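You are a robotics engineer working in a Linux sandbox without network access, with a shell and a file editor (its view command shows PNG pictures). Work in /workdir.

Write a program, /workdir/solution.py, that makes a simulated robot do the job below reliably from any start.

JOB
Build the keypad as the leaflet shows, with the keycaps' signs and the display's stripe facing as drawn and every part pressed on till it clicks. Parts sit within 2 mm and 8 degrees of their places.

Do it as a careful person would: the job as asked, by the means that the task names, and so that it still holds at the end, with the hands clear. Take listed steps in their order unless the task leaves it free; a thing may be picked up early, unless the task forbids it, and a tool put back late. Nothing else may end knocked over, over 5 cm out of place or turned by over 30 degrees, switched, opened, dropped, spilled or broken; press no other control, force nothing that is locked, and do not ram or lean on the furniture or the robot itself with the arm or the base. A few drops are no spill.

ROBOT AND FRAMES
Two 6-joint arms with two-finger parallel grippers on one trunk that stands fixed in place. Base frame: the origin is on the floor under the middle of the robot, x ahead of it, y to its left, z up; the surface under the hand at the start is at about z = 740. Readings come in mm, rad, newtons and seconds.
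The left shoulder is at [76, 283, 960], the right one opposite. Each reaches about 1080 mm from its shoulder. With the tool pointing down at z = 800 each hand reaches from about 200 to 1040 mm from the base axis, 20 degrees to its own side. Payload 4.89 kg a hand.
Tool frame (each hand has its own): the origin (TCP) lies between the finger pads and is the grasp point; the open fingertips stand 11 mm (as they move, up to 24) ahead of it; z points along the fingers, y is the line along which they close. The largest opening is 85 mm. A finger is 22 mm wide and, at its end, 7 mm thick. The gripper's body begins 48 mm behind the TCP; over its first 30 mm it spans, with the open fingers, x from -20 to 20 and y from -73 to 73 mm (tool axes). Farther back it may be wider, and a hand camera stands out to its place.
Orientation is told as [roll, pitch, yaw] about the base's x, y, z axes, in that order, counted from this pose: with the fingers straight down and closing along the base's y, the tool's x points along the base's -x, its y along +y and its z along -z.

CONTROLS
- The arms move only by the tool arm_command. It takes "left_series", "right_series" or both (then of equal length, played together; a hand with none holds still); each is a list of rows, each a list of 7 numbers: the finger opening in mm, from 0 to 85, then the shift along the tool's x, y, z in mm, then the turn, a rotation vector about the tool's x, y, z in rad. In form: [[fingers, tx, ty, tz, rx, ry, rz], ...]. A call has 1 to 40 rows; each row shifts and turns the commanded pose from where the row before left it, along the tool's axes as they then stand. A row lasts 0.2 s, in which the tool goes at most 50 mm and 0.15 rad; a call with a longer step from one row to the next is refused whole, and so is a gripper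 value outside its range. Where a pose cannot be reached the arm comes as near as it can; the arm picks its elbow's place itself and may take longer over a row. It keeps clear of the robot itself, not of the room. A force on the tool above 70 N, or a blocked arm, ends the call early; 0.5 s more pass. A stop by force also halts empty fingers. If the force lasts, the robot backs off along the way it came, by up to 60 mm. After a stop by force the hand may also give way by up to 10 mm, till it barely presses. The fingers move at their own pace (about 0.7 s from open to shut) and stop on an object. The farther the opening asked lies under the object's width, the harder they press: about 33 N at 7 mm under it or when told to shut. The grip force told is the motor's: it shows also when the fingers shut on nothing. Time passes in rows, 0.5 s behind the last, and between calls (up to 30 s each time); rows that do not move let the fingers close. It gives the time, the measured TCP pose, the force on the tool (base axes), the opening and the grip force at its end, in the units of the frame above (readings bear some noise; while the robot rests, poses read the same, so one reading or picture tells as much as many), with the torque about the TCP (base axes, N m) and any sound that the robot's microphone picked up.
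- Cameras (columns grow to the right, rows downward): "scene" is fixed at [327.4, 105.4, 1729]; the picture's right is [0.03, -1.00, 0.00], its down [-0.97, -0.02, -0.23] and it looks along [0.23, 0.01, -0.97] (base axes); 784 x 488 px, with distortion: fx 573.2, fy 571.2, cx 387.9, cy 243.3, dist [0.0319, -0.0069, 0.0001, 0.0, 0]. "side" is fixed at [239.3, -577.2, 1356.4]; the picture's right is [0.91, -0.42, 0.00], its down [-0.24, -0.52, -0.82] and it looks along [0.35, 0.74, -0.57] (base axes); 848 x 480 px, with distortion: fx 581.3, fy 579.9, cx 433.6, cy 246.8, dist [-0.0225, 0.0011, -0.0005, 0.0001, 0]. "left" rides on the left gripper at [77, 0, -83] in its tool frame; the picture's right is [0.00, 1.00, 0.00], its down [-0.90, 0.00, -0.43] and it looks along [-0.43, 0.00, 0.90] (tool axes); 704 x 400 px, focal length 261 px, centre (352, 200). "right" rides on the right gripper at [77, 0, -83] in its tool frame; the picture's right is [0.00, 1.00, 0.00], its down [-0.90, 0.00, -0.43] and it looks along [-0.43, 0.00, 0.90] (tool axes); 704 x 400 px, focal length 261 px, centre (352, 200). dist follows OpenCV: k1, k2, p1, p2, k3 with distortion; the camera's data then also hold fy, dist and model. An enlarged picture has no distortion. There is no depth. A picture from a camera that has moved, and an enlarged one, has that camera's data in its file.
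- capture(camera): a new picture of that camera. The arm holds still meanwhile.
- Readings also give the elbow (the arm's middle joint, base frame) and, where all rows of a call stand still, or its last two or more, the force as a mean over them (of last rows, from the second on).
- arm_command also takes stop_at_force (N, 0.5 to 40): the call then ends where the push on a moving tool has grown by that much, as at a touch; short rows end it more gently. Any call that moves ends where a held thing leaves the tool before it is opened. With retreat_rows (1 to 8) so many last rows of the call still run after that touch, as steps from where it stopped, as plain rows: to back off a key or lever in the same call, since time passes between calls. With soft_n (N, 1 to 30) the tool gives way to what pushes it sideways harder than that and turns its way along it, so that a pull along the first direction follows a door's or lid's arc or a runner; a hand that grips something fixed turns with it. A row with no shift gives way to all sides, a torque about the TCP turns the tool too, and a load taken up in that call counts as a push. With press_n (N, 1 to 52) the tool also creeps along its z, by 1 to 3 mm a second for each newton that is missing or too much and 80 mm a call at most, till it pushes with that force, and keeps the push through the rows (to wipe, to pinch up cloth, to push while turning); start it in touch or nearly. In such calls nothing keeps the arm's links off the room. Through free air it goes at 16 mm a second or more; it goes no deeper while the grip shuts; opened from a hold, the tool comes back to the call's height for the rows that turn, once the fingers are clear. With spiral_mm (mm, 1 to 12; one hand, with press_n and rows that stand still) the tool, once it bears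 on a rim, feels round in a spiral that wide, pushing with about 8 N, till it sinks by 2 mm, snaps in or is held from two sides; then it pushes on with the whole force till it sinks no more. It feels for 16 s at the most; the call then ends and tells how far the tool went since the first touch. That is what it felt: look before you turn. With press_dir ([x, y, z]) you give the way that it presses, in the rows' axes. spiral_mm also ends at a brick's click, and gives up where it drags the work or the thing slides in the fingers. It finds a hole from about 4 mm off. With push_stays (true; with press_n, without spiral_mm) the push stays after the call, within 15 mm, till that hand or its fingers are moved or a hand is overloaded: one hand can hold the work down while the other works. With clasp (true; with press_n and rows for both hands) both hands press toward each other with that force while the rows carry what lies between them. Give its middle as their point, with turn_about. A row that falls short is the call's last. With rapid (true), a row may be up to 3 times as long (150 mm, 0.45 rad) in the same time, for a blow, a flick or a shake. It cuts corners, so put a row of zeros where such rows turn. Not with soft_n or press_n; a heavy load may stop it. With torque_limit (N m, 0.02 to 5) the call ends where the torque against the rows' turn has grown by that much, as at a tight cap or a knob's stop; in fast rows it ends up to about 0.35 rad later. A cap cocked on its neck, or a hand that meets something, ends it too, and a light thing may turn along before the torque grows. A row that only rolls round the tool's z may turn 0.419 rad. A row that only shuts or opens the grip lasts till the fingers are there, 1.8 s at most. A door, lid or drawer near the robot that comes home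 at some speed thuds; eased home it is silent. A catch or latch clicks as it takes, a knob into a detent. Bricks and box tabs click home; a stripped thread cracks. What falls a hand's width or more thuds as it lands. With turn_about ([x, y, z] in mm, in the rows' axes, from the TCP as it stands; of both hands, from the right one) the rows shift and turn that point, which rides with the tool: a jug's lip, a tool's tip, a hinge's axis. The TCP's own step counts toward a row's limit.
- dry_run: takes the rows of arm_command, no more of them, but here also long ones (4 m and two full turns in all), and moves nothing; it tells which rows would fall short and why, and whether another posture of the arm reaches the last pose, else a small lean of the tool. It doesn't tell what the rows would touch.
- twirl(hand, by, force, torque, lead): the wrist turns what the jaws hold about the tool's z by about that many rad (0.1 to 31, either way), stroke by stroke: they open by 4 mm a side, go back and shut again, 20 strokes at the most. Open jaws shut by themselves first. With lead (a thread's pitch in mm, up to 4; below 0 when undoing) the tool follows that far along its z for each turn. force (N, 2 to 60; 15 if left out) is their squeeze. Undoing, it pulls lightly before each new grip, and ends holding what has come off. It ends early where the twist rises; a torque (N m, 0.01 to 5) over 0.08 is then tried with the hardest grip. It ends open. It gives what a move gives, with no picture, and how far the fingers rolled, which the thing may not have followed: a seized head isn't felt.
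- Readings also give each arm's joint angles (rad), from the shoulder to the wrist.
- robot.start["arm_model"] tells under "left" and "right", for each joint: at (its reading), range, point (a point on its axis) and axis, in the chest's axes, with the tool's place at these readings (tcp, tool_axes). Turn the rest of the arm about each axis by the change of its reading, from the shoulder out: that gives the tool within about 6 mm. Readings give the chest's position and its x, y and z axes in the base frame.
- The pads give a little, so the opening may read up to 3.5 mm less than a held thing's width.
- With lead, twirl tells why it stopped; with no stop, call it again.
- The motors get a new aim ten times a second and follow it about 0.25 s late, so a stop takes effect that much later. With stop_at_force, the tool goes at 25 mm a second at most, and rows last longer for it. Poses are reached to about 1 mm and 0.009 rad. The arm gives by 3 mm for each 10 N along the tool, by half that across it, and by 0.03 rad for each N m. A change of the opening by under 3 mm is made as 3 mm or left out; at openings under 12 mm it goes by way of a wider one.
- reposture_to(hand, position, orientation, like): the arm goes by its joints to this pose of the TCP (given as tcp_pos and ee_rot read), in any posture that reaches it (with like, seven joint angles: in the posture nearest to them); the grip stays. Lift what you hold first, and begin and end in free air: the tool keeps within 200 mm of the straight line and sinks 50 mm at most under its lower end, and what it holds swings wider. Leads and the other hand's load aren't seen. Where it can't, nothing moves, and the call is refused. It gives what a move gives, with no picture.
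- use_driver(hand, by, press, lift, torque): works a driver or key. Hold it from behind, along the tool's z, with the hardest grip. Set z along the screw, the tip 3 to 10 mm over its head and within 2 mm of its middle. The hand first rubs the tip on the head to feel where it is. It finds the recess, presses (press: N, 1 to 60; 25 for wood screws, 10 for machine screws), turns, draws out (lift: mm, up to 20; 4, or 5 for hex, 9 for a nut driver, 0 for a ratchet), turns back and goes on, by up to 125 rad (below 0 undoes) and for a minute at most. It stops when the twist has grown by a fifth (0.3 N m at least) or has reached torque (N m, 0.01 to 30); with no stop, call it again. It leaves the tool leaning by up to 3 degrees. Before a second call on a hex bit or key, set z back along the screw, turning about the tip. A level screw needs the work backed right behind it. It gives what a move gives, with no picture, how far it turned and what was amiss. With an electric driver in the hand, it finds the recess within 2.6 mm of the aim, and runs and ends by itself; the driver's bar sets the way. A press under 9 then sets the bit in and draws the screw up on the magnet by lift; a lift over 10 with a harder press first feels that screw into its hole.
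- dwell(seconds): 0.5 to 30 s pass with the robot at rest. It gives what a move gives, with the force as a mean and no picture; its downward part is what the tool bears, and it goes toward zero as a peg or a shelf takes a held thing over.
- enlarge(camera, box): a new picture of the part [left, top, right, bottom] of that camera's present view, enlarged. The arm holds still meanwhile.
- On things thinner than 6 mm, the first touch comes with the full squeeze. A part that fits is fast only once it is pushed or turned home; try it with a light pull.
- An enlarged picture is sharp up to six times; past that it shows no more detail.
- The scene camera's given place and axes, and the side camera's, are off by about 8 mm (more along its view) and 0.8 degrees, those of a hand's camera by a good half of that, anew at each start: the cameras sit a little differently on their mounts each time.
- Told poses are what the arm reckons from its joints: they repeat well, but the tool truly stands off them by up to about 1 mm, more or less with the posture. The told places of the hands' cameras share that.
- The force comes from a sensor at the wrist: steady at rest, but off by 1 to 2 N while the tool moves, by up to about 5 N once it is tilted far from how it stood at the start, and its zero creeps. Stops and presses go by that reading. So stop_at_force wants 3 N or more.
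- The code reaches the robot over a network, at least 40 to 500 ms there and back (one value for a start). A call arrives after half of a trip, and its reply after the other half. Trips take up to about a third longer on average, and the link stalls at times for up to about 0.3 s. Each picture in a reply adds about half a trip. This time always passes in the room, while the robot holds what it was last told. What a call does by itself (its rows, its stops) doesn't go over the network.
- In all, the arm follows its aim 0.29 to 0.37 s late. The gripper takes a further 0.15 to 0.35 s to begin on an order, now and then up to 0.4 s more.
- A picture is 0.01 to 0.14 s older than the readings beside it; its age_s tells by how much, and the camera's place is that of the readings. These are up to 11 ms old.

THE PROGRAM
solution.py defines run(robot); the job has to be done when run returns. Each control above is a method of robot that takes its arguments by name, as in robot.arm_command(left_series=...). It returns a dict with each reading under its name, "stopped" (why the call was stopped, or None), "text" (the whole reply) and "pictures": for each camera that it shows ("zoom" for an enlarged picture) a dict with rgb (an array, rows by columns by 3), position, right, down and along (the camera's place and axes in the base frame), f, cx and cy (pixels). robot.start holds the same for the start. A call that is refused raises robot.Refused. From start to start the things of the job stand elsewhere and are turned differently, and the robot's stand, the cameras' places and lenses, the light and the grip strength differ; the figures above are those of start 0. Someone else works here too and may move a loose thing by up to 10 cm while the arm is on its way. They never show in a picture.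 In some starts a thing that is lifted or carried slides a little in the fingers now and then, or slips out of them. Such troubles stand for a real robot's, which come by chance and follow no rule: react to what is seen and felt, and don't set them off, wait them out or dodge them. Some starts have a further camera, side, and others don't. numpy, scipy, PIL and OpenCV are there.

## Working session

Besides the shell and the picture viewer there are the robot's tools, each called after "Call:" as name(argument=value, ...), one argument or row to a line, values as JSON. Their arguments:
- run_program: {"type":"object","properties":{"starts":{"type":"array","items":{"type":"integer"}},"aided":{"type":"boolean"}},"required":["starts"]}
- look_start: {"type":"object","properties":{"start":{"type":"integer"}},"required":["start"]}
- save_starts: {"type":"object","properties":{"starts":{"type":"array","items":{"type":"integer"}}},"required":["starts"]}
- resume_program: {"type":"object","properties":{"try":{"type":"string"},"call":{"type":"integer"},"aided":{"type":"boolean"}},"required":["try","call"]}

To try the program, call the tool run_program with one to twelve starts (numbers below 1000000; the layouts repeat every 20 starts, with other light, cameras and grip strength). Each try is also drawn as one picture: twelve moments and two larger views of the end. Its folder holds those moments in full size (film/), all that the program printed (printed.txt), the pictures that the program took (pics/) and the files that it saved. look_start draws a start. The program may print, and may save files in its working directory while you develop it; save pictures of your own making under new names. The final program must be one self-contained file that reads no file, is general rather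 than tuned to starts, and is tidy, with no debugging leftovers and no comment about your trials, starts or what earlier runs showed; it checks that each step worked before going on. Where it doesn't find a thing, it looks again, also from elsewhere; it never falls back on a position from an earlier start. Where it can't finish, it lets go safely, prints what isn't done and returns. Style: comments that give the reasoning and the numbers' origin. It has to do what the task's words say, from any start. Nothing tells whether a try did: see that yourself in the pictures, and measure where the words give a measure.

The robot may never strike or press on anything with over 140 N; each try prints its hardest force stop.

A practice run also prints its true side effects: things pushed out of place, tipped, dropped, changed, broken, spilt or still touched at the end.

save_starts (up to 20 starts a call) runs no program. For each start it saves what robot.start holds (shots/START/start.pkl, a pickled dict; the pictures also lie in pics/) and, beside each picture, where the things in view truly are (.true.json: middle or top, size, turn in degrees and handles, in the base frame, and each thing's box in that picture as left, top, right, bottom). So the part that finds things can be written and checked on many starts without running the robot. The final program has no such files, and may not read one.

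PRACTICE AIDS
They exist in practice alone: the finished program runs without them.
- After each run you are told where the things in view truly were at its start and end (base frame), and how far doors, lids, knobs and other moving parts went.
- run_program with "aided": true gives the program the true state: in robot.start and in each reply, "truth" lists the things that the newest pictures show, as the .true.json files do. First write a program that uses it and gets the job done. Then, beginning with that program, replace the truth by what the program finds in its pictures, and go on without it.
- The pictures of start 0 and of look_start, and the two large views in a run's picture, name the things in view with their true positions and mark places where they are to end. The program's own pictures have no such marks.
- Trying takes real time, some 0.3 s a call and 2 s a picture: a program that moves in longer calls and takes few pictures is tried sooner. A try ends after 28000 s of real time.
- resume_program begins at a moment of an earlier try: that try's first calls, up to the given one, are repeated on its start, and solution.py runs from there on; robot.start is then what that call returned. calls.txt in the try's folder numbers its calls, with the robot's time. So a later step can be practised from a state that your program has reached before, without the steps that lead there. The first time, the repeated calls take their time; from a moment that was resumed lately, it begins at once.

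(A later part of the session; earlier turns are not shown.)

```bash
cd /workdir && cat src/c_hand.py src/dbg.py
```

```text
# ---------------------------------------------------------------- one arm

TIPS = 24.2  # the fingertips stand this far ahead of the TCP at small openings (found by touch)
TOOL_AXES = np.array([-1.0, 1.0, -1.0])  # the tool's axes in the hand's frame


class Hand:
    """An arm. Its frame lies between the fingertips: z up the fingers, y along their closing
    line, x away from the camera. With the fingers straight down, only its yaw is left."""

    def __init__(self, robot, side):
        self.robot, self.side = robot, side
        self.sign = 1 if side == "left" else -1
        self.read(robot.start)
        self.aim, self.yaw = self.pose.copy(), yaw_of(self.pose)
        self.opening = min(self.gap, 85.0)
        told = robot.start["pictures"][side]
        camera = pose(told["position"])
        camera[:3, :3] = Rotation.from_matrix(np.array([told[k] for k in ("right", "down", "along")]).T).as_matrix()
        self.mount = inverse(self.pose) @ camera  # up to 10 mm off until it is calibrated
        self.lens = told["f"], np.array([told["cx"], told["cy"]])
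        self.plate_z = TABLE_Z + CASE_HEIGHT
        self.calibrated = self.clicked = False

    def read(self, reply):
        roll, pitch, yaw = reply[self.side + "_ee_rot"]
        self.pose = pose(reply[self.side + "_tcp_pos"], yaw, pitch, roll) @ pose((0, 0, -TIPS))
        self.gap = reply[self.side + "_finger_gap"]
        self.force = np.array(reply[self.side + "_ft_force"])

    @property
    def at(self):
        return self.pose[:3, 3]

    def fingers(self):
        """The pads (7 mm thick) and their backs (13 mm) as convex solids in the hand's frame."""
        inner = self.gap / 2
        lift = np.interp(self.gap, (22, 40, 60, 85), (0, 1.5, 5.5, 13))  # they swing up as they open
        return [np.array([(x, side * (inner + out), z + lift) for x in (-11, 11) for out, z in profile])
                for side in (-1, 1)
                for profile in (((0, 0), (7, 0), (7, 45), (0, 45)), ((5, 6), (11, 6), (14, 12), (16, 50), (5, 50)),
                                ((5, 34), (20, 34), (60 - inner, 66), (-inner, 66)))]

    def wrist_yaw(self, at, yaw):
        """yaw, give or take full turns, nearest the middle of the wrist's range over this point."""
        middle = math.atan2(at[1] - 283 * self.sign, at[0] - 76)  # the way from the shoulder
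        return middle + wrap(yaw - middle)

    def twist(self, at, yaw):
        """How far the wrist stands from its middle there; it reaches 3.05 rad."""
        return abs(wrap(yaw - math.atan2(at[1] - 283 * self.sign, at[0] - 76)))

    def command(self, rows, **options):
        reply = self.robot.arm_command(**{self.side + "_series": [[float(v) for v in row] for row in rows]},
                                       **options)
        self.read(reply)
        self.clicked |= "snap" in str(reply.get("heard")) or "click" in str(reply.get("heard"))
        dbg_call(self, rows, options, reply)  #DBG
        return reply

    def move(self, target, opening=None, step=45.0, **options):
        """Go straight to a pose, at most step mm a row; True if nothing stopped the hand."""
        if opening is not None:
            self.opening = opening
        tcp = pose((0, 0, TIPS))
        here, there = self.aim @ tcp, target @ tcp
        yaw = self.wrist_yaw(target[:3, 3], yaw_of(target))
        # Yaw and lean are blended apart, so that the wrist never takes the way over its stop.
        leans = [Rotation.from_matrix((pose(yaw=-y) @ frame)[:3, :3]).as_rotvec()
                 for y, frame in ((self.yaw, here), (yaw, there))]
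        turn = abs(yaw - self.yaw) + np.linalg.norm(leans[1] - leans[0])
        count = min(40, max(1, math.ceil(np.linalg.norm(there[:3, 3] - here[:3, 3]) / step), math.ceil(turn / 0.14)))
        rows, last = [], here
        for share in np.arange(1, count + 1) / count:
            frame = nudged(pose(here[:3, 3] + share * (there[:3, 3] - here[:3, 3]), self.yaw + share * (yaw - self.yaw)),
                           np.r_[0, 0, 0, leans[0] + share * (leans[1] - leans[0])])
            change = inverse(last) @ frame
            rows.append([self.opening, *change[:3, 3] * TOOL_AXES,
                         *Rotation.from_matrix(change[:3, :3]).as_rotvec() * TOOL_AXES])
            last = frame
        reply = self.command(rows, **options)
        self.aim, self.yaw = target.copy(), yaw
        self.follow_readings(0 if reply["stopped"] else 1)
        return not reply["stopped"]

    def settle(self, target, **options):
        """Move, then aim off by what is left: the arm only stops on a grid of about 1 mm."""
        free = self.move(target, **options)
        for _ in range(2):
            miss = target[:3, 3] - self.at
            if not free or abs(miss).max() < 0.6:
                break
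            free = self.move(shifted(self.aim, *(0.8 * miss * (abs(miss) >= 0.6))))
        return free

    def follow_readings(self, slack):
        """Rows are steps from the commanded pose, which isn't told. Keep the reckoning of it
        within the 0.7 mm and 0.007 rad by which the arm may stand off it (times slack)."""
        if slack and np.linalg.norm(self.force) > 4:
            return  # the arm is giving under a load
        off = inverse(self.pose) @ self.aim
        change = np.r_[off[:3, 3], Rotation.from_matrix(off[:3, :3]).as_rotvec()]
        limit = slack * np.repeat((0.7, 0.007), 3)
        self.aim = nudged(self.pose, np.clip(change, -limit, limit))
        self.yaw = self.wrist_yaw(self.at, yaw_of(self.aim))

    def grip(self, opening):
        self.opening = opening
        return self.command([[opening, 0, 0, 0, 0, 0, 0]])

    def look(self, point, zoom):
        """An enlarged picture round a point."""
        f, centre = self.lens
        local = apply(inverse(self.pose @ self.mount), point)
        half = centre / zoom
        middle = np.clip(local[:2] / local[2] * f + centre, half, 2 * centre - half)
        return self.enlarge([*(middle - half), *(middle + half)])

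    def enlarge(self, box):
        reply = self.robot.enlarge(camera=self.side, box=[float(v) for v in box])
        dbg_view(self, reply["pictures"]["zoom"])  #DBG
        return View(reply["pictures"]["zoom"], self)

import pickle,builtins
_LOG=open('log.txt','w',buffering=1) if __name__!='solution' else None
def print(*a,**k):
    builtins.print(*a,**k,file=_LOG)
    if str(a[0]).startswith(('EVENT','Not ','The keypad')): builtins.print(DBG['n'],DBG['tag'],*a)
np.set_printoptions(suppress=True,linewidth=200,precision=2)
DBG=dict(views=[],n=0,tag='')
def P6(T): return '(%.1f %.1f %.1f | %.1f %.1f %.1f)'%(*T[:3,3],*np.degrees(Rotation.from_matrix(T[:3,:3]).as_euler('xyz')))
def dbg_call(h,rows,options,r):
    DBG['n']+=1
    snd='HEARD '+str(r['heard']) if r.get('heard') else ''
    print('   #%d'%DBG['n'],h.side[0],len(rows),P6(h.pose),'gap',h.gap,'F',h.force,options or '',(r['stopped'] or '')[:95],snd)
def dbg_view(h,pic):
    DBG['n']+=1; print('   #%d view %d'%(DBG['n'],len(DBG['views'])))
    DBG['views'].append(dict(n=DBG['n'],pic={k:v for k,v in pic.items() if k!='rgb'},side=h.side,pose=h.pose.copy(),gap=h.gap,mount=h.mount.copy(),tag=DBG['tag']))
def dbg_save(job=None):
    pickle.dump(dict(views=DBG['views'],mounts={h.side:h.mount for h in job.hands} if job else None),open('log.pkl','wb'))
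```

```bash
cd /workdir && cat src/d_job.py
```

```text
# ---------------------------------------------------------------- the job

@dataclass
class Step:
    kind: Kind
    seat: np.ndarray  # the part's pose in the case's frame, once it is home
    entry: float  # it meets its hole, stem or shaft this far above the seat
    label: str


def plan():
    """The leaflet's steps 2 to 7, in their order. The heights were felt on the case."""
    steps = [Step(SWITCH, pose((*key, -5.0)), 5.0, f"switch {n + 1}") for n, key in enumerate(KEYS)]
    steps.append(Step(DISPLAY, pose((*SLOT, -5.3)), 5.3, "display"))  # stripe toward the back edge
    caps = ((RED, 0), (YELLOW, 1), (WHITE, 0), (PURPLE, 0), (BLUE, 2), (ORANGE, -1), (GREEN, 0), (BLACK, 0))
    steps += [Step(kind, pose((*key, 6.0), turns * QUARTER), 4.0, kind.name)
              for key, (kind, turns) in zip(KEYS, caps)]
    return steps + [Step(KNOB, pose((*shaft, 1.5)), 11.5, side + " knob")
                    for shaft, side in zip(SHAFTS, ("left", "right"))]


class Trouble(Exception):
    """A step can't be finished."""


TRAVEL_Z = TABLE_Z + 58  # fingertips; a held part then clears the finished keypad (39) by 8 mm
LEVEL_DOUBT = (5, 5, 0, 0, 0, 0.2)  # for fit: a thing that stands on a known level


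def body(kind, frame):
    return apply(frame, np.vstack(kind.shape.solids))


def turns(kind, step=0.1):
    """The yaws at which a part looks different."""
    return np.arange(0, kind.period or step, step)


class Job:
    def __init__(self, robot):
        self.hands = Hand(robot, "left"), Hand(robot, "right")
        self.active = None
        self.case = None
        self.loose = []
        self.leaflet = np.zeros((0, 2))
        self.done = []

    # ------------------------------------------------------------ getting about

    def rise(self, hand):
        if hand.at[2] < TRAVEL_Z - 2:
            hand.move(shifted(hand.aim, z=TRAVEL_Z - hand.at[2]))

    def park(self, hand):
        self.rise(hand)
        hand.move(pose((430, 400 * hand.sign, TABLE_Z + 260)))

    def use(self, hand):
        """One hand works at a time; the other waits high up on its own side."""
        if self.active is not hand:
            self.park(self.hands[hand is self.hands[0]])
            self.active = hand
        self.rise(hand)
        return hand

    def hand_for(self, at):
        """The hand of that side, but no change of hands for a part near the middle."""
        if self.active and at[1] * self.active.sign > -60:
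            return self.active
        return self.hands[int(at[1] < 0)]

    # ------------------------------------------------------------ looking round

    def survey(self):
        """From 316 mm up, two pictures a hand cover the table as far as the arms reach."""
        if self.active:
            self.park(self.active)
        self.active, views = None, []
        for x in (680, 420):
            for hand in self.hands:
                hand.move(pose((x, 230 * hand.sign, TABLE_Z + 316)), opening=85)
                views.append(hand.enlarge([132, 0, 572, 250]))  # the part above the fingers
        return views

    def note(self, view):
        """Bring the list of loose parts up to date with a view."""
        seen = [s for s in sightings(view) if self.case_clearance(s.at) > 0]

        def stale(old):
            ring = level(circle(70, 0, 12)[:, :2] + old.at, TABLE_Z + 7)
            return view.shows(view.project(ring)).all() or any(apart(old.at, s.at) < 20 for s in seen)

        self.loose = [old for old in self.loose if not stale(old)] + seen

    def case_clearance(self, at):
        local = apply(inverse(self.case), (*at[:2], 0))[:2]
        beyond = abs(local) - np.array(CASE_SIZE) / 2
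        return np.linalg.norm(np.maximum(beyond, 0)) + min(beyond.max(), 0)

    def measure_case(self, view, guess, doubt):
        """The case's pose if enough of its edges fit near the guess, else None."""
        covered = view.hidden.copy()
        for step in self.done:
            view.hide(body(step.kind, guess @ step.seat))
        frame, share = fit([view], CASE, guess, doubt, 2.5)
        pieces = len(outline(view, CASE, frame)[0])
        view.hidden = covered
        print("case", P6(guess), P6(frame), round(share, 2), pieces)  #DBG
        return frame if share > 0.7 and pieces > 25 else None

    def search_case(self, view, near, radius):
        """Look for the case within radius of a point."""
        # A built-up case is nearly the same after half a turn, but a push never turns it that far.
        yaws = np.arange(0, 360, 3) if self.case is None else math.degrees(yaw_of(self.case)) + np.arange(-75, 76, 3)
        middle = np.r_[near[:2], view.hand.plate_z]
        guess = search(Overhead(view, middle, radius + 110), CASE, [pose(middle, a) for a in np.radians(yaws)], radius)
        if view.hand.calibrated:
            return self.measure_case(view, guess, (3, 3, 0.5, 0, 0, 0.05))
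        guess = search(view, CASE, [nudged(guess, (0, 0, z, 0, 0, a)) for z in range(-12, 13, 4)
                                    for a in np.linspace(-0.04, 0.04, 5)], 12)
        return self.measure_case(view, guess, (5, 5, 10, 0.03, 0.03, 0.1))

    def find_case(self, views):
        """Try the large patches of the survey's views for the case. The rest is the leaflet."""
        large = []
        for view in views:
            for rim in patches(view)[0]:
                flat = view.on_level(rim, TABLE_Z)[:, :2]
                middle, sides, _ = cv2.minAreaRect(flat.astype("f4"))
                if max(sides) > 90 and min(sides) > 20 and abs(middle[1]) < 450 and middle[0] > 280:  # not the floor
                    large.append((view, flat, middle, sides))
        large.sort(key=lambda patch: abs(patch[3][0] * patch[3][1] - 20000))  # the case's area, sides included
        for view, _, middle, _ in large:
            frame = self.search_case(view, middle, 70)
            if frame is not None:
                self.case = pose(np.r_[frame[:2, 3], view.hand.plate_z], yaw_of(frame))
                others = [flat[::5] for _, flat, middle, _ in large if self.case_clearance(middle) > 20 and middle[0] > 650]
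                self.leaflet = np.vstack([self.leaflet] + others)
                print("leaflet", self.leaflet.min(0) if len(self.leaflet) else None)  #DBG
                return True
        return False

    def sight_case(self, hand, view):
        """The case's pose in a view taken over it, also if someone has pushed it meanwhile."""
        frame = self.measure_case(view, self.case, (3, 3, 0.5, 0, 0, 0.05)) if hand.calibrated else None
        if frame is None:
            frame = self.search_case(view, self.case[:2, 3], 110)
        return frame

    def refind_case(self, hand):
        """Look for the case from higher up, where 100 mm to any side is still in the picture."""
        self.rise(hand)
        for height in (170, 290):
            at = self.case[:3, 3]
            hand.move(pose((min(at[0] + 30, self.leaflet_foot(at[1]) - 40), at[1], at[2] + height)))
            frame = self.search_case(hand.look(at, 1.3), at, height - 30)
            if frame is not None:
                self.case = pose(np.r_[frame[:2, 3], hand.plate_z], yaw_of(frame))
                return
        raise Trouble("the case is no longer to be found")

    # ------------------------------------------------------------ calibrating a hand's camera

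    def fit_mount(self, hand):
        """Find the camera's place on the hand from four views of the case, all but its height."""
        sights = []
        for yaw, offset, zoom in ((0, (25, 0, 130), 1.7), (-1.1, (20, 25, 75), 1.5),
                                  (0, (0, -30, 50), 1.5), (1.1, (20, 0, 75), 1.5)):
            top = self.case[:3, 3]
            hand.move(pose(top, yaw) @ pose(offset), opening=85)
            view = hand.look(top, zoom)
            frame = self.sight_case(hand, view)
            if frame is None:
                self.refind_case(hand)
                return False
            self.case = pose(np.r_[frame[:2, 3], top[2]], yaw_of(frame))
            if apart(top, frame[:2, 3]) > 25:  # more than the camera's error: it has been pushed
                return False
            sights.append(Edges(view, CASE, frame, 2.0))
        told = hand.mount

        def errors(values):
            hand.mount = nudged(told, values[:6])
            return [edges.misses(nudged(self.case, (*values[6:8], 0, 0, 0, values[8]))) for edges in sights]

        values = np.zeros(9)
        for loss in ("linear", "cauchy"):
            values = least_squares(lambda v: np.concatenate(errors(v)), values, x_scale="jac", loss=loss, f_scale=0.3).x
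        print("cal", values, np.array([np.median(abs(e)) for e in errors(values)]))  #DBG
        if max(np.median(abs(misses)) for misses in errors(values)) > 0.7:  # pixels; 0.2 is usual
            hand.mount = told
            return False
        self.case = nudged(self.case, (*values[6:8], 0, 0, 0, values[8]))
        return True

    def feel_plate(self, hand):
        """Touch the bare strip between the keys and the slot, which fixes the camera's height."""
        spot = apply(self.case, (0, 10.5, 0))
        above = pose(spot + (0, 0, 30), wrap(yaw_of(self.case), math.pi))
        hand.move(above, opening=0)
        touched = not hand.move(shifted(above, z=-42), step=1.5, stop_at_force=4)
        felt = hand.at[2]
        hand.move(above)
        frame = self.measure_case(hand.look(self.case[:3, 3], 1.4), self.case, (3, 3, 0.5, 0, 0, 0.05))
        if not touched or frame is None or apart(frame[:2, 3], self.case[:2, 3]) > 2:
            self.refind_case(hand)  # the case has been pushed, so the touch may have been elsewhere
            return False
        hand.mount = shifted(hand.mount, z=felt - hand.plate_z)
        hand.plate_z = self.case[2, 3] = felt
        print("plate", P6(self.case), "mount", P6(hand.mount))  #DBG
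        return True

    def calibrate(self, hand):
        self.use(hand)
        self.case[2, 3] = hand.plate_z
        hand.calibrated = any(self.fit_mount(hand) for _ in range(4))
        if not (hand.calibrated and any(self.feel_plate(hand) for _ in range(3))):
            raise Trouble(f"the {hand.side} hand's camera couldn't be calibrated on the case")

    # ------------------------------------------------------------ taking a part

    def leaflet_foot(self, y):
        beside = self.leaflet[abs(self.leaflet[:, 1] - y) < 60]
        return beside[:, 0].min() if len(beside) else math.inf

    def camera_clearance(self, at, yaw):
        """Room between the leaflet and the camera, which stands out 100 mm from the fingers,
        90 mm up, where the leaning leaflet is 35 mm behind its foot."""
        camera = np.asarray(at[:2]) - 100 * np.array([math.cos(yaw), math.sin(yaw)])
        return self.leaflet_foot(camera[1]) + 35 - camera[0]

    def awkwardness(self, hand, at, yaw):
        twist = hand.twist(at, yaw)
        return 0.3 * twist + 100 * (twist > 2.9) + 2 * max(0, 15 - self.camera_clearance(at, yaw))

    def finger_clearance(self, sighting, grasp):
        """Room between the open fingers and the case or the other loose parts."""
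        half = sighting.kind.opening / 2
        rim = apply(grasp, [(x, side * (half + out), 0) for x in (-11, 0, 11) for out in (0, 13) for side in (-1, 1)])
        gaps = [apart(point, other.at) - other.kind.radius for point in rim for other in self.loose
                if apart(other.at, sighting.at) > 8]
        return min(gaps + [self.case_clearance(point) for point in rim])

    def placings(self, hand, step, held):
        """The cheapest of the hand's poses that put the held part on its seat, with its cost."""
        period = step.kind.period or QUARTER
        options = []
        for turn in np.arange(0, 2 * math.pi - 0.01, period):
            seat = step.seat @ pose(yaw=turn)
            target = self.case @ seat @ inverse(held)
            across = abs(math.sin(yaw_of(target) - yaw_of(self.case)))  # rows are the wider apart
            options.append((self.awkwardness(hand, target[:3, 3], yaw_of(target)) + 2 * across * (step.kind.grip_turn == QUARTER), seat))
        return min(options, key=lambda option: option[0])

    def choose_grasp(self, hand, step, sighting, frame):
        def cost(grasp):
            held = inverse(grasp) @ frame
            return (self.awkwardness(hand, grasp[:3, 3], yaw_of(grasp)) + self.placings(hand, step, held)[0]
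                    + 0.5 * max(0, 5 - self.finger_clearance(sighting, grasp)))

        kind = step.kind
        return min((frame @ pose((0, 0, kind.tip_z), turn) for turn in np.arange(0, 2 * math.pi - 0.01, kind.grip_turn)),
                   key=cost)

    def take(self, hand, step, sighting):
        """Measure the part close up and grip it. Gives its pose in the hand, or None."""
        kind = step.kind
        foot = np.r_[sighting.at, hand.plate_z - CASE_HEIGHT]
        hand.move(pose((*sighting.at, TRAVEL_Z + 10)), opening=kind.opening)
        wide = hand.look(foot, 2.2)
        self.note(wide)
        here = [s for s in self.loose if s.kind is kind and apart(s.at, foot) < 25]
        print("wide", [(s.kind.name, s.at) for s in sightings(wide)])  #DBG
        if not here:
            return None
        sighting = min(here, key=lambda s: apart(s.at, foot))
        foot[:2] = sighting.at
        frame = search(wide, kind.shape, [pose(foot, a) for a in turns(kind)], 6)
        spin = 0.1 if kind.period else 0
        frame, share = fit([wide], kind.shape, frame, (3, 3, 0, 0, 0, spin))
        print("first", P6(frame), round(share, 2))  #DBG
        if share < 0.6:
            return None
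        grasp = self.choose_grasp(hand, step, sighting, frame)
        print("clear", round(self.finger_clearance(sighting, grasp), 1))  #DBG
        hand.move(shifted(grasp, z=TRAVEL_Z - grasp[2, 3]))
        hand.move(shifted(grasp, z=foot[2] + 32 - grasp[2, 3]))
        close = hand.look(foot + (0, 0, 7), 3.5 if kind is DISPLAY else 5)
        better, share = fit([wide, close], kind.shape, frame, (2, 2, 0.2, 0, 0, spin))
        print("second", P6(better), round(share, 2), round(fit([close], kind.shape, better, (1, 1, 0, 0, 0, 0))[1], 2))  #DBG
        if fit([close], kind.shape, better, (1, 1, 0, 0, 0, 0))[1] < 0.6:
            return None
        grasp = better @ inverse(frame) @ grasp
        if not hand.settle(grasp, step=5, stop_at_force=8):
            return None
        hand.grip(0)
        held = inverse(hand.pose) @ better
        held[1, 3] = 0
        if abs(hand.gap - kind.width) > 2:
            hand.grip(kind.opening)
            return None
        self.loose.remove(sighting)
        self.rise(hand)
        return held

    def fetch(self, step):
        for attempt in range(8):
            known = [s for s in self.loose if s.kind is step.kind]
            if not known:
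                for view in self.survey():
                    self.note(view)
                continue
            sighting = min(known, key=lambda s: (self.hand_for(s.at) is not self.active, apart(s.at, self.case[:2, 3])))
            hand = self.use(self.hand_for(sighting.at))
            held = self.take(hand, step, sighting)
            if held is not None:
                return hand, held
            print("EVENT take failed")  #DBG
            self.rise(hand)
            hand.move(pose((sighting.at[0], sighting.at[1], TABLE_Z + 230)), opening=85)
            self.note(hand.enlarge([132, 0, 572, 250]))
        raise Trouble("it wasn't found, or couldn't be gripped")

    # ------------------------------------------------------------ mounting a part

    def in_hand(self, hand, kind, held):
        view = hand.look(hand.at, 3.5 if kind is DISPLAY else 5)
        grip = pose(held[:3, 3])
        frame, share = fit([view], kind.shape, hand.pose @ held, (1.5, 1.5, 0.3, 0, 0, 0))
        print("held", P6(held), P6(inverse(hand.pose) @ frame), round(share, 2))  #DBG
        return inverse(hand.pose) @ frame, share

    def mount(self, step):
        hand, held = self.fetch(step)
        kind = step.kind
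        seat = self.placings(hand, step, held)[1]

        def target(height):
            frame = self.case @ seat @ inverse(held)
            upright = pose(frame[:3, 3], yaw_of(frame))
            return shifted(upright, *(apply(self.case, seat[:3, 3] + (0, 0, height)) - apply(upright, held[:3, 3])))

        for attempt in range(4):
            above = target(0)
            origin = hand.at.copy()
            if hand.gap > 3:
                hand.move(shifted(above, z=TRAVEL_Z - above[2, 3]), step=25)
            if hand.gap > 3:
                hand.move(target(step.entry + 6), step=6, stop_at_force=8)
            if hand.gap < 3:
                print("EVENT lost", origin, hand.at)  #DBG
                self.rise(hand)
                hand.move(pose((*(hand.at[:2] * 0.7 + origin[:2] * 0.3), TABLE_Z + 200)), opening=85)
                before = list(self.loose)
                self.note(hand.enlarge([132, 0, 572, 250]))
                print("EVENT new", [(s.kind.name, s.at) for s in self.loose if all(apart(s.at, o.at) > 10 for o in before)])  #DBG
                return self.mount(step)
            new, share = self.in_hand(hand, kind, held)
            if share < 0.6 or np.linalg.norm(new[:3, 3] - held[:3, 3]) > 1.8:
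                print("EVENT held changed", P6(held), P6(new), share)  #DBG
            if share >= 0.6:
                held = new
            view = hand.look(self.case[:3, 3], 1.4)
            view.hide(body(kind, hand.pose @ held))
            case = self.measure_case(view, self.case, (3, 3, 0.5, 0, 0, 0.05))
            if case is not None:
                self.case = case
                break
            print("EVENT case moved")  #DBG
            self.refind_case(hand)
        hand.settle(target(step.entry + 2))
        hand.clicked = False
        hand.move(shifted(hand.aim, z=-step.entry - 8), step=1.5, stop_at_force=7)
        height = (inverse(self.case @ seat) @ hand.pose @ held)[2, 3]
        print("touch", P6(inverse(self.case @ seat) @ hand.pose @ held))  #DBG
        if height > 2.8:
            print("EVENT on rim", P6(inverse(self.case @ seat) @ hand.pose @ held))  #DBG
            hand.command([[0, 0, 0, 0, 0, 0, 0]] * 3, press_n=10, spiral_mm=2.5)
            hand.follow_readings(0)
        for force in (33, 38, 40):
            hand.move(shifted(hand.aim, z=-22), step=1, stop_at_force=force)
            if hand.clicked:
                break
            print("EVENT press again")  #DBG
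        print("pressed", P6(inverse(self.case @ seat) @ hand.pose @ held), hand.clicked)  #DBG
        if not hand.clicked:
            print("EVENT no click")  #DBG
        hand.grip(hand.gap + 3.6)
        hand.move(shifted(hand.aim, z=25))
        view = hand.look(apply(self.case @ seat, (0, 0, 7)), 3.5 if kind is DISPLAY else 5)
        frame, share = fit([view], kind.shape, self.case @ seat, (1, 1, 1, 0, 0, 0.05 if kind.period else 0))
        print("after", P6(inverse(self.case @ seat) @ frame), round(share, 2))  #DBG
        if share < 0.7 or np.linalg.norm((inverse(self.case @ seat) @ frame)[:3, 3]) > 1.5: print("EVENT after", P6(inverse(self.case @ seat) @ frame), share)  #DBG
        self.done.append(step)

    def build(self, steps):
        views = self.survey()
        if not self.find_case(views):
            raise Trouble("the case wasn't found")
        for hand in self.hands:
            self.calibrate(hand)
        for view in views:
            self.note(view)
        print(sorted((s.kind.name, s.at.round().tolist()) for s in self.loose))  #DBG
        for step in steps:
            print("=====", step.label); DBG["tag"] = step.label  #DBG
            self.mount(step)


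def run(robot):
    job, steps = Job(robot), plan()
    try:
        job.build(steps)
    except Trouble as trouble:
        print("Not finished:", trouble)
    finally:
        dbg_save(job)  #DBG
    for hand in job.hands:
        job.park(hand)
```

```bash
cd /workdir && ls runs dev shots | head -100 && cat dev/sec.py dev/pics.py && grep -h EVENT runs/013_start0/log.txt | head -40
```

```text
dev:
base.py
cal0.pkl
coarse.py
grid.py
mont.py
pics.py
sec.py
t1.py
t10.py
t2.py
t3.py
t4.py
t5.py
t6.py
t7.py
t8.py
t9.py
truth.py
vis0.py

runs:
002_start16
002_start6
002_start8
002_start9
003_start0
004_start0
005_start0
006_start20
006_start21
006_start22
006_start23
006_start24
006_start25
006_start26
006_start27
006_start28
006_start29
007_start0
008_start0
009_start0
010_start0
010_start1
010_start2
010_start3
011_start0
011_start1
011_start2
011_start3
012_start2
013_start0
013_start3
013_start4
013_start5
013_start6
013_start7

shots:
0
1
10
11
12
13
14
15
16
17
18
19
2
3
4
5
6
7
8
9
import sys,re
t=open(f'/workdir/runs/{sys.argv[1]}/log.txt').read().split('===== ')
for a in sys.argv[2:]:
    for s in (t[:1] if a=='0' else [x for x in t if x.startswith(a)]):
        s=s.replace("stopped in row","STOP").replace("the force on the tool changed by as much as was asked; the comm","force").replace("'stop_at_force'","saf").replace('array','')
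        s=re.sub(r'\n   #(\d+) view (\d+)',r'  [#\1 v\2]',s)
        print('\n'.join(l[:190] for l in s.split('\n')))
import sys,glob,subprocess
fs=sorted(glob.glob(f'/workdir/runs/{sys.argv[1]}/pics/*_zoom.png'),key=lambda f:int(f.split('/')[-1].split('_')[0]))
import cv2,numpy as np
ids=[int(a) for a in sys.argv[2:]]; cols=3 if len(ids)>4 else 2
ims=[cv2.putText(cv2.resize(cv2.imread(fs[i]),(528,300),interpolation=cv2.INTER_AREA),str(i),(4,16),0,.6,(255,0,255),2) for i in ids]
while len(ims)%cols: ims.append(ims[0]*0)
cv2.imwrite('/workdir/view/g.png',np.vstack([np.hstack(ims[i:i+cols]) for i in range(0,len(ims),cols)]))
EVENT after (-0.2 -0.9 -1.3 | 0.0 0.0 -0.0) 0.7564102564102564
EVENT on rim (-0.3 -0.1 3.4 | -0.2 0.1 0.2)
EVENT after (0.5 -0.4 -0.6 | 0.0 0.0 -0.6) 0.20512820512820512
EVENT take failed
EVENT after (-0.2 -1.3 -1.4 | 0.0 0.0 -0.5) 0.8026315789473685
EVENT on rim (0.5 0.0 4.5 | -0.1 -0.3 0.2)
EVENT after (-2.2 0.6 -5.4 | 0.0 0.0 -0.9) 0.5
EVENT after (-1.4 -0.8 0.5 | 0.0 0.0 0.5) 1.0
EVENT after (-0.6 0.8 0.1 | 0.0 0.0 0.3) 0.4745762711864407
```

```bash
cd /workdir && for s in 3 4 5 6 7; do echo "--- $s"; grep -E "EVENT|=====" runs/013_start$s/log.txt | awk '/=====/{t=$0;next}{print t" :: "$0}' | cut -c1-200; done
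```

```text
--- 3
===== switch 1 :: EVENT after (-0.4 -1.2 -1.6 | 0.0 0.0 -0.4) 0.7435897435897436
===== switch 2 :: EVENT after (0.3 -0.2 0.1 | 0.0 0.0 0.2) 0.6923076923076923
===== switch 5 :: EVENT held changed (0.2 0.0 -7.0 | 0.3 -0.0 0.2) (1.5 0.2 -8.4 | 0.3 -0.0 0.2) 0.8636363636363636
===== switch 6 :: EVENT lost [661.23 169.05 797.5 ] [661.23 169.05 797.5 ]
===== switch 6 :: EVENT new [('switch', array([661.55, 169.21]))]
===== display :: EVENT on rim (0.6 -0.3 6.0 | 0.4 -0.2 -0.3)
===== display :: EVENT after (0.1 1.0 1.3 | 0.0 0.0 -0.4) 0.3076923076923077
===== white keycap :: EVENT lost [ 599.46 -332.67  797.4 ] [ 601.79 -276.16  798.  ]
===== white keycap :: EVENT new [('white keycap', array([ 586.95, -306.67]))]
===== orange keycap :: EVENT lost [ 522.3  -261.37  797.5 ] [ 586.   -172.97  797.7 ]
===== orange keycap :: EVENT new [('orange keycap', array([ 569.9 , -219.42]))]
===== black keycap :: EVENT lost [676.45  66.66 797.  ] [663.17  15.03 797.6 ]
===== black keycap :: EVENT new [('black keycap', array([669.08,  37.53]))]
===== black keycap :: EVENT after (-0.3 6.3 10.5 | 0.0 0.0 0.3) 0.3220338983050847
--- 4
===== switch 1 :: EVENT after (-0.2 -1.0 -1.9 | 0.0 0.0 -0.5) 0.7631578947368421
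===== switch 2 :: EVENT after (0.8 0.2 -1.6 | 0.0 0.0 -0.2) 0.7631578947368421
===== switch 3 :: EVENT take failed
===== switch 3 :: EVENT take failed
===== switch 3 :: EVENT held changed (-0.2 0.0 -8.7 | 0.2 -0.3 89.8) (0.3 -0.0 -8.7 | 0.2 -0.3 89.8) 0.375
===== switch 3 :: EVENT on rim (0.1 0.2 3.9 | 0.0 -0.7 -0.4)
===== switch 3 :: EVENT after (1.0 -1.1 -2.0 | 0.0 0.0 -0.2) 0.36764705882352944
===== switch 4 :: EVENT case moved
===== switch 4 :: EVENT lost [564.07  -0.4  929.7 ] [534.44 -33.48 822.9 ]
===== switch 4 :: EVENT new [('black keycap', array([448.02,  84.56]))]
===== switch 5 :: EVENT take failed
===== switch 5 :: EVENT take failed
===== switch 5 :: EVENT take failed
===== switch 5 :: EVENT take failed
===== switch 5 :: EVENT take failed
===== switch 5 :: EVENT take failed
===== switch 5 :: EVENT take failed
===== switch 5 :: EVENT take failed
--- 5
===== switch 1 :: EVENT held changed (0.4 0.0 -8.4 | 0.2 -0.3 -0.2) (-0.1 0.0 -8.4 | 0.2 -0.3 -0.2) 0.3125
===== switch 1 :: EVENT on rim (0.4 0.2 8.0 | 0.1 -0.3 0.1)
===== switch 1 :: EVENT press again
===== switch 1 :: EVENT press again
===== switch 1 :: EVENT press again
===== switch 1 :: EVENT no click
===== switch 1 :: EVENT after (-1.2 0.7 1.9 | 0.0 0.0 -0.2) 0.39473684210526316
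===== switch 2 :: EVENT take failed
===== switch 2 :: EVENT held changed (0.3 0.0 -6.4 | 0.0 -0.4 -0.1) (1.0 0.0 -8.2 | 0.0 -0.4 -0.1) 0.8181818181818182
===== switch 3 :: EVENT take failed
===== switch 3 :: EVENT on rim (-0.1 -0.2 4.1 | 0.2 -0.2 0.2)
===== switch 3 :: EVENT after (-1.3 -2.6 -5.0 | 0.0 0.0 -0.6) 0.23076923076923078
===== switch 4 :: EVENT held changed (0.4 0.0 -6.2 | 0.0 0.2 0.6) (2.0 0.7 -7.9 | 0.0 0.2 0.6) 0.8269230769230769
===== switch 6 :: EVENT held changed (0.1 0.0 -6.7 | -0.1 -0.2 0.5) (1.2 0.7 -8.4 | -0.1 -0.2 0.5) 0.75
===== switch 6 :: EVENT on rim (-0.4 0.1 3.6 | -0.1 -0.2 -0.3)
===== switch 6 :: EVENT after (-1.3 -1.1 0.9 | 0.0 0.0 0.5) 0.7631578947368421
===== switch 7 :: EVENT press again
===== switch 8 :: EVENT take failed
===== switch 8 :: EVENT take failed
===== switch 8 :: EVENT held changed (0.1 0.0 -6.6 | 0.0 0.0 89.7) (0.8 0.7 -8.2 | 0.0 0.0 89.7) 0.8235294117647058
===== display :: EVENT held changed (-0.5 0.0 -6.3 | 0.0 0.2 -180.0) (0.0 0.5 -7.1 | 0.0 0.2 -180.0) 0.5862068965517241
===== green keycap :: EVENT take failed
--- 6
===== switch 1 :: EVENT held changed (-0.6 0.0 -7.0 | 0.1 0.2 0.3) (0.1 0.0 -8.8 | 0.1 0.2 0.3) 0.7954545454545454
===== switch 3 :: EVENT held changed (-0.3 0.0 -6.6 | 0.0 -0.2 -0.2) (-0.3 1.1 -6.6 | 0.0 -0.2 -0.2) 0.375
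===== switch 3 :: EVENT on rim (0.3 -0.8 5.9 | -0.3 0.2 0.3)
===== switch 3 :: EVENT after (3.1 -0.1 -4.8 | 0.0 0.0 -0.8) 0.2054794520547945
===== switch 4 :: EVENT held changed (-0.3 0.0 -8.0 | 0.0 0.1 90.1) (-0.4 0.7 -8.0 | 0.0 0.1 90.1) 0.5714285714285714
===== switch 4 :: EVENT on rim (0.6 -0.0 2.9 | -0.2 -0.2 0.4)
===== switch 5 :: EVENT take failed
===== switch 8 :: EVENT held changed (0.4 0.0 -6.4 | 0.2 -0.2 -0.1) (-0.4 -0.8 -6.5 | 0.2 -0.2 -0.1) 0.42105263157894735
===== switch 8 :: EVENT on rim (-0.3 -0.3 5.4 | -0.3 -0.2 0.0)
===== switch 8 :: EVENT press again
===== switch 8 :: EVENT after (0.8 1.0 0.8 | 0.0 0.0 0.5) 0.2638888888888889
===== display :: EVENT case moved
===== display :: EVENT on rim (-0.6 0.1 5.3 | 0.1 -0.2 0.2)
===== blue keycap :: EVENT press again
===== blue keycap :: EVENT press again
===== blue keycap :: EVENT after (0.3 -0.4 -0.3 | 0.0 0.0 -0.4) 0.5254237288135594
===== black keycap :: EVENT after (0.2 -0.2 -0.2 | 0.0 0.0 -0.1) 0.5423728813559322
===== left knob :: EVENT press again
===== left knob :: EVENT press again
===== left knob :: EVENT press again
===== left knob :: EVENT no click
--- 7
===== switch 2 :: EVENT take failed
===== switch 3 :: EVENT take failed
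===== switch 3 :: EVENT take failed
===== switch 5 :: EVENT take failed
===== switch 5 :: EVENT take failed
===== switch 5 :: EVENT held changed (0.5 0.0 -6.6 | -0.1 -0.3 0.2) (1.5 0.3 -8.4 | -0.1 -0.3 0.2) 0.6888888888888889
===== switch 5 :: EVENT press again
===== switch 5 :: EVENT press again
===== switch 5 :: EVENT press again
===== switch 5 :: EVENT no click
===== switch 5 :: EVENT after (5.0 0.3 -11.6 | 0.0 0.0 -0.1) 0.4605263157894737
===== switch 6 :: EVENT held changed (-0.5 0.0 -5.9 | 0.0 0.0 89.9) (0.6 0.3 -8.0 | 0.0 0.0 89.9) 0.8222222222222222
===== switch 6 :: EVENT after (0.3 0.8 1.3 | 0.0 0.0 0.2) 0.75
===== switch 7 :: EVENT take failed
===== switch 8 :: EVENT take failed
===== switch 8 :: EVENT take failed
===== switch 8 :: EVENT held changed (0.2 0.0 -6.3 | -0.2 0.2 -0.1) (0.9 0.3 -8.0 | -0.2 0.2 -0.1) 0.8
===== display :: EVENT held changed (0.1 0.0 -6.7 | -0.2 -0.0 179.7) (0.2 0.2 -6.7 | -0.2 -0.0 179.7) 0.5384615384615384
===== blue keycap :: EVENT press again
===== blue keycap :: EVENT press again
===== blue keycap :: EVENT press again
===== blue keycap :: EVENT no click
===== blue keycap :: EVENT after (-1.4 0.2 -1.6 | 0.0 0.0 0.2) 0.4406779661016949
===== orange keycap :: EVENT after (-1.5 2.1 4.6 | 0.0 0.0 -0.7) 0.6440677966101694
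===== black keycap :: EVENT after (-1.3 0.8 0.3 | 0.0 0.0 0.5) 0.9322033898305084
===== left knob :: EVENT press again
===== left knob :: EVENT press again
===== left knob :: EVENT press again
===== left knob :: EVENT no click
===== left knob :: EVENT after (-0.6 0.7 1.5 | 0.0 0.0 0.0) 1.0
===== right knob :: EVENT press again
```

```bash
cd /workdir && python3 dev/sec.py 013_start5 "switch 1" "switch 2" "switch 3"
```

```text
switch 1
   #36 r 1 (552.5 -5.4 797.3 | -0.2 0.0 6.7) gap 0.0 F [ 0.   0.8 -0.5]   
   #37 r 3 (473.7 -102.0 808.6 | -0.1 0.0 0.0) gap 24.8 F [ 0.   0.9 -0.2]     [#38 v14]
wide [('switch', ([ 473.06, -102.83]))]
first (473.7 -103.0 739.5 | 0.0 0.0 24.9) 0.9
clear 23.6
   #39 r 4 (474.0 -103.7 798.0 | -0.3 0.2 24.9) gap 24.8 F [-0.1  0.6  0.3]   
   #40 r 1 (474.1 -103.2 772.0 | -0.3 0.3 25.0) gap 24.8 F [0.1 0.9 0.6]     [#41 v15]
second (473.4 -103.0 740.1 | 0.0 0.0 24.8) 0.9 0.91
   #42 r 5 (474.1 -103.2 746.6 | -0.3 0.3 25.0) gap 24.8 F [0.3 0.4 0.2] {saf: 8}  
   #43 r 1 (472.8 -103.2 747.0 | -0.3 0.2 25.0) gap 24.8 F [0.2 0.6 0. ]   
   #44 r 1 (472.8 -103.4 746.8 | -0.3 0.3 25.0) gap 24.8 F [ 0.5  0.5 -0.1]   
   #45 r 1 (473.2 -103.3 748.5 | -0.2 0.3 25.0) gap 13.3 F [-0.6  0.4  3.4]   
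   #46 r 2 (472.9 -103.6 796.0 | -0.3 0.3 25.0) gap 6.0 F [-0.2  0.2 -0.4]   
   #47 r 7 (589.4 17.4 797.4 | -0.1 0.1 7.0) gap 6.0 F [-0.4  0.1 -0.1]   
   #48 r 5 (589.7 17.7 773.8 | -0.1 0.1 7.0) gap 6.0 F [ 0.1 -0.3  0.6] {saf: 8}    [#49 v16]
held (0.4 0.0 -8.4 | 0.2 -0.3 -0.2) (-0.1 0.0 -8.4 | 0.2 -0.3 -0.2) 0.31
EVENT held changed (0.4 0.0 -8.4 | 0.2 -0.3 -0.2) (-0.1 0.0 -8.4 | 0.2 -0.3 -0.2) 0.3125  [#50 v17]
case (550.9 4.9 759.5 | 0.0 0.0 -173.3) (550.9 4.8 759.4 | 0.0 0.0 -173.3) 0.98 170
   #51 r 1 (590.2 17.8 770.8 | -0.1 -0.0 7.0) gap 6.0 F [-0.1  0.1  2.9]   
   #52 r 1 (590.2 17.8 770.8 | 0.0 0.0 7.0) gap 6.0 F [-0.8 -0.5  5.8]   
   #53 r 1 (590.2 17.8 770.8 | 0.0 0.0 7.0) gap 6.0 F [-0.7 -0.3  5.8]   
   #54 r 9 (590.2 17.7 770.8 | -0.1 -0.0 7.0) gap 6.0 F [0.1 0.3 1.6] {saf: 7} STOP 4 (right hand): forcea 
touch (0.4 0.2 8.0 | 0.1 -0.3 0.1)
EVENT on rim (0.4 0.2 8.0 | 0.1 -0.3 0.1)
   #55 r 3 (591.0 16.2 772.8 | -0.0 0.1 7.0) gap 0.0 F [-0.2  0.9  2.1] {'press_n': 10, 'spiral_mm': 2.5} STOP 3 (right hand): the held thing left the tool; the commanded pose is now the mea
   #56 r 22 (591.4 17.1 772.6 | 0.1 -0.2 7.0) gap 0.0 F [-0.1  0.5  3.5] {saf: 33} STOP 18 (right hand): force 
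EVENT press again
   #57 r 22 (591.5 17.2 772.4 | 0.1 -0.2 7.0) gap 0.0 F [-0.6  0.6  5. ] {saf: 38} STOP 19 (right hand): force 
EVENT press again
   #58 r 22 (591.6 17.2 772.4 | 0.0 -0.2 7.0) gap 0.0 F [-0.8  0.1  5.1] {saf: 40} STOP 20 (right hand): force 
EVENT press again
pressed (1.7 -0.4 9.6 | 0.2 -0.5 0.1) False
EVENT no click
   #59 r 1 (591.5 17.2 772.6 | 0.1 -0.2 7.0) gap 4.1 F [ 0.   0.3 -0.2]   
   #60 r 1 (590.8 16.3 796.8 | 0.1 -0.3 7.0) gap 4.1 F [ 0.4  0.6 -0.5]     [#61 v18]
after (-1.2 0.7 1.9 | 0.0 0.0 -0.2) 0.39
EVENT after (-1.2 0.7 1.9 | 0.0 0.0 -0.2) 0.39473684210526316

switch 2
   #62 r 3 (630.5 -103.7 807.4 | 0.1 0.0 0.2) gap 24.8 F [-0.2  0.5 -0.4]     [#63 v19]
wide [('switch', ([ 652.08, -167.03])), ('switch', ([630.74, -98.96]))]
first (631.3 -99.0 739.5 | 0.0 0.0 46.8) 1.0
clear 21.6
   #64 r 6 (630.6 -99.1 796.5 | 0.0 0.1 46.9) gap 24.8 F [0.1 0.2 0.3]   
   #65 r 1 (630.8 -99.0 771.4 | 0.0 0.1 46.7) gap 24.8 F [ 0.2  0.4 -0.1]     [#66 v20]
second (630.8 -99.1 740.3 | 0.0 0.0 47.1) 0.94 0.89
   #67 r 5 (629.9 -98.8 746.2 | 0.0 0.1 47.2) gap 24.8 F [-0.4 -0.1  0.2] {saf: 8}  
   #68 r 1 (631.0 -99.6 747.4 | 0.0 0.1 47.2) gap 24.8 F [-0.3  0.7  0.1]   
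   #69 r 1 (631.7 -99.8 751.3 | -0.2 0.1 47.1) gap 6.0 F [-0.4 -1.7  9.5]   
   #70 r 1 (631.6 -99.8 751.3 | -0.2 0.1 47.1) gap 24.8 F [-0.1  1.2 -0.2]   
EVENT take failed
   #71 r 2 (630.6 -99.2 793.8 | -0.2 0.0 47.1) gap 24.8 F [ 0.3  0.7 -0.5]   
   #72 r 6 (630.7 -101.8 970.0 | 0.1 0.0 0.2) gap 85.2 F [ 0.2  0.6 -0.4]     [#73 v21]
   #74 r 4 (630.6 -99.4 807.6 | -0.0 0.3 0.2) gap 25.2 F [-0.1 -0.7  0.6]     [#75 v22]
wide [('switch', ([676. , -85.7])), ('switch', ([ 652.26, -167.  ])), ('switch', ([631.01, -99.82]))]
first (631.5 -99.9 739.5 | 0.0 0.0 45.8) 0.98
clear 19.4
   #76 r 6 (630.8 -99.3 796.8 | 0.0 0.3 45.8) gap 25.2 F [-0.4  0.4  0.8]   
   #77 r 1 (631.7 -99.7 771.6 | 0.0 0.3 45.7) gap 25.2 F [0.6 1.  0.6]     [#78 v23]
second (631.7 -99.5 740.3 | 0.0 0.0 45.7) 0.72 0.91
   #79 r 5 (631.5 -99.5 746.7 | -0.0 0.4 45.7) gap 25.2 F [-0.4  0.3 -0.1] {saf: 8}  
   #80 r 1 (631.4 -99.5 746.7 | -0.0 0.4 45.7) gap 14.5 F [-0.4  0.3  0.2]   
   #81 r 2 (631.6 -99.4 797.7 | 0.1 0.4 45.7) gap 14.5 F [-0.1 -0.1 -0.1]   
   #82 r 6 (562.3 14.1 798.0 | 0.1 0.1 6.8) gap 14.5 F [ 0.5  0.  -0.1]   
   #83 r 5 (562.7 14.0 771.7 | 0.1 0.1 6.9) gap 14.5 F [ 0.4  0.5 -0.3] {saf: 8}    [#84 v24]
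held (0.3 0.0 -6.4 | 0.0 -0.4 -0.1) (1.0 0.0 -8.2 | 0.0 -0.4 -0.1) 0.82
EVENT held changed (0.3 0.0 -6.4 | 0.0 -0.4 -0.1) (1.0 0.0 -8.2 | 0.0 -0.4 -0.1) 0.8181818181818182  [#85 v25]
case (550.9 4.8 759.4 | 0.0 0.0 -173.3) (551.4 5.0 759.1 | 0.0 0.0 -173.3) 1.0 130
   #86 r 1 (562.6 14.0 769.0 | 0.1 0.1 6.9) gap 14.5 F [0.2 0.4 0.8]   
   #87 r 9 (563.6 14.2 763.0 | 0.1 -0.2 6.8) gap 14.5 F [1.3 0.6 1.2] {saf: 7} STOP 9 (right hand): forcea 
touch (0.7 -0.3 0.7 | 0.1 -0.6 0.0)
   #88 r 22 (563.6 14.4 760.7 | -0.0 -0.2 6.8) gap 14.5 F [ 0.3 -0.1  2.1] {saf: 33} STOP 19 (right hand): force HEARD snap
pressed (0.7 -0.1 -1.6 | 0.0 -0.6 0.0) True
   #89 r 1 (562.4 14.1 760.3 | -0.3 0.1 6.8) gap 18.4 F [0.1 0.4 0.2]   
   #90 r 1 (562.4 14.0 785.0 | -0.3 0.1 6.8) gap 18.4 F [ 0.3  0.4 -0.6]     [#91 v26]
after (-0.4 -0.1 0.9 | 0.0 0.0 0.2) 0.71

switch 3
   #92 r 1 (562.5 14.0 798.5 | -0.3 0.1 6.8) gap 18.4 F [-0.2  0.3 -0.7]   
   #93 r 4 (676.2 -86.2 807.7 | -0.2 0.3 0.1) gap 25.2 F [-0.3  0.4  0. ]     [#94 v27]
wide [('red keycap', ([ 701.68, -138.31])), ('display', ([709.51, -18.7 ])), ('white keycap', ([677.35, -80.6 ])), ('switch', ([ 653.08, -166.82]))]
EVENT take failed
   #95 r 4 (676.0 -85.1 969.4 | 0.0 0.2 0.2) gap 85.2 F [0.1 0.4 0.3]     [#96 v28]
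   #97 r 5 (651.9 -167.9 807.8 | 0.1 0.5 0.2) gap 24.8 F [-0.6  0.3  0.5]     [#98 v29]
wide [('white keycap', ([676.33, -81.35])), ('switch', ([ 652.  , -167.85])), ('knob', ([ 629.32, -218.36]))]
first (652.6 -167.8 739.5 | 0.0 0.0 86.6) 0.91
clear 17.2
   #99 r 1 (652.6 -167.6 798.0 | -0.3 0.0 -3.1) gap 24.8 F [-0.6  0.6 -0.2]   
   #100 r 1 (652.0 -167.6 770.5 | -0.3 0.1 -3.1) gap 24.8 F [-0.4 -0.2  0.1]     [#101 v30]
second (652.6 -167.9 740.1 | 0.0 0.0 86.8) 0.86 0.9
   #102 r 5 (652.5 -167.4 746.6 | -0.3 0.0 -3.1) gap 24.8 F [-0.3  0.5  0.4] {saf: 8}  
   #103 r 1 (652.5 -167.5 746.6 | -0.3 0.0 -3.1) gap 14.5 F [0.1 0.5 0.7]   
   #104 r 2 (652.0 -167.5 798.1 | -0.3 0.1 -3.1) gap 14.5 F [ 0.5  0.5 -0.8]   
   #105 r 9 (536.4 11.7 798.1 | -0.1 0.2 7.1) gap 14.5 F [0.1 0.3 0.1]   
   #106 r 5 (536.3 11.2 771.6 | -0.1 0.2 7.1) gap 14.5 F [-0.3  0.8  0. ] {saf: 8}    [#107 v31]
held (0.2 0.0 -6.5 | 0.0 -0.3 89.9) (0.6 -0.0 -6.6 | 0.0 -0.3 89.9) 0.84  [#108 v32]
case (551.4 5.0 759.1 | 0.0 0.0 -173.3) (550.8 5.0 759.2 | 0.0 0.0 -173.2) 1.0 113
   #109 r 1 (535.0 11.2 767.6 | -0.1 0.2 7.1) gap 14.5 F [-0.4  0.3  0.8]   
   #110 r 1 (535.1 11.2 767.8 | -0.1 0.2 7.1) gap 14.5 F [-0.5  0.3  0.5]   
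   #111 r 1 (536.6 11.3 767.6 | -0.1 0.2 7.1) gap 14.5 F [-0.3  0.7 -0.1]   
   #112 r 9 (536.0 11.2 764.9 | -0.1 0.2 7.1) gap 14.5 F [-0.1  0.2  0. ] {saf: 7} STOP 5 (right hand): forcea 
touch (-0.1 -0.2 4.1 | 0.2 -0.2 0.2)
EVENT on rim (-0.1 -0.2 4.1 | 0.2 -0.2 0.2)
   #113 r 3 (532.9 8.7 763.1 | 0.0 -0.6 6.0) gap 14.5 F [-0.3  0.8  0.6] {'press_n': 10, 'spiral_mm': 2.5} STOP 3 (right hand): it sank and bears again, or is held from two sides; the comman
   #114 r 22 (533.3 8.8 760.9 | 0.0 -0.7 6.0) gap 14.5 F [-0.2  0.5  2.6] {saf: 33} STOP 17 (right hand): force HEARD snap
pressed (-2.1 2.7 0.1 | -0.7 -0.3 -0.9) True
   #115 r 1 (533.3 8.8 760.9 | 0.0 -0.7 6.0) gap 18.4 F [0.5 0.3 0.5]   
   #116 r 1 (533.2 8.7 785.6 | 0.0 -0.7 6.0) gap 18.4 F [ 0.  -0.1 -0.3]     [#117 v33]
after (-1.3 -2.6 -5.0 | 0.0 0.0 -0.6) 0.23
EVENT after (-1.3 -2.6 -5.0 | 0.0 0.0 -0.6) 0.23076923076923078
```

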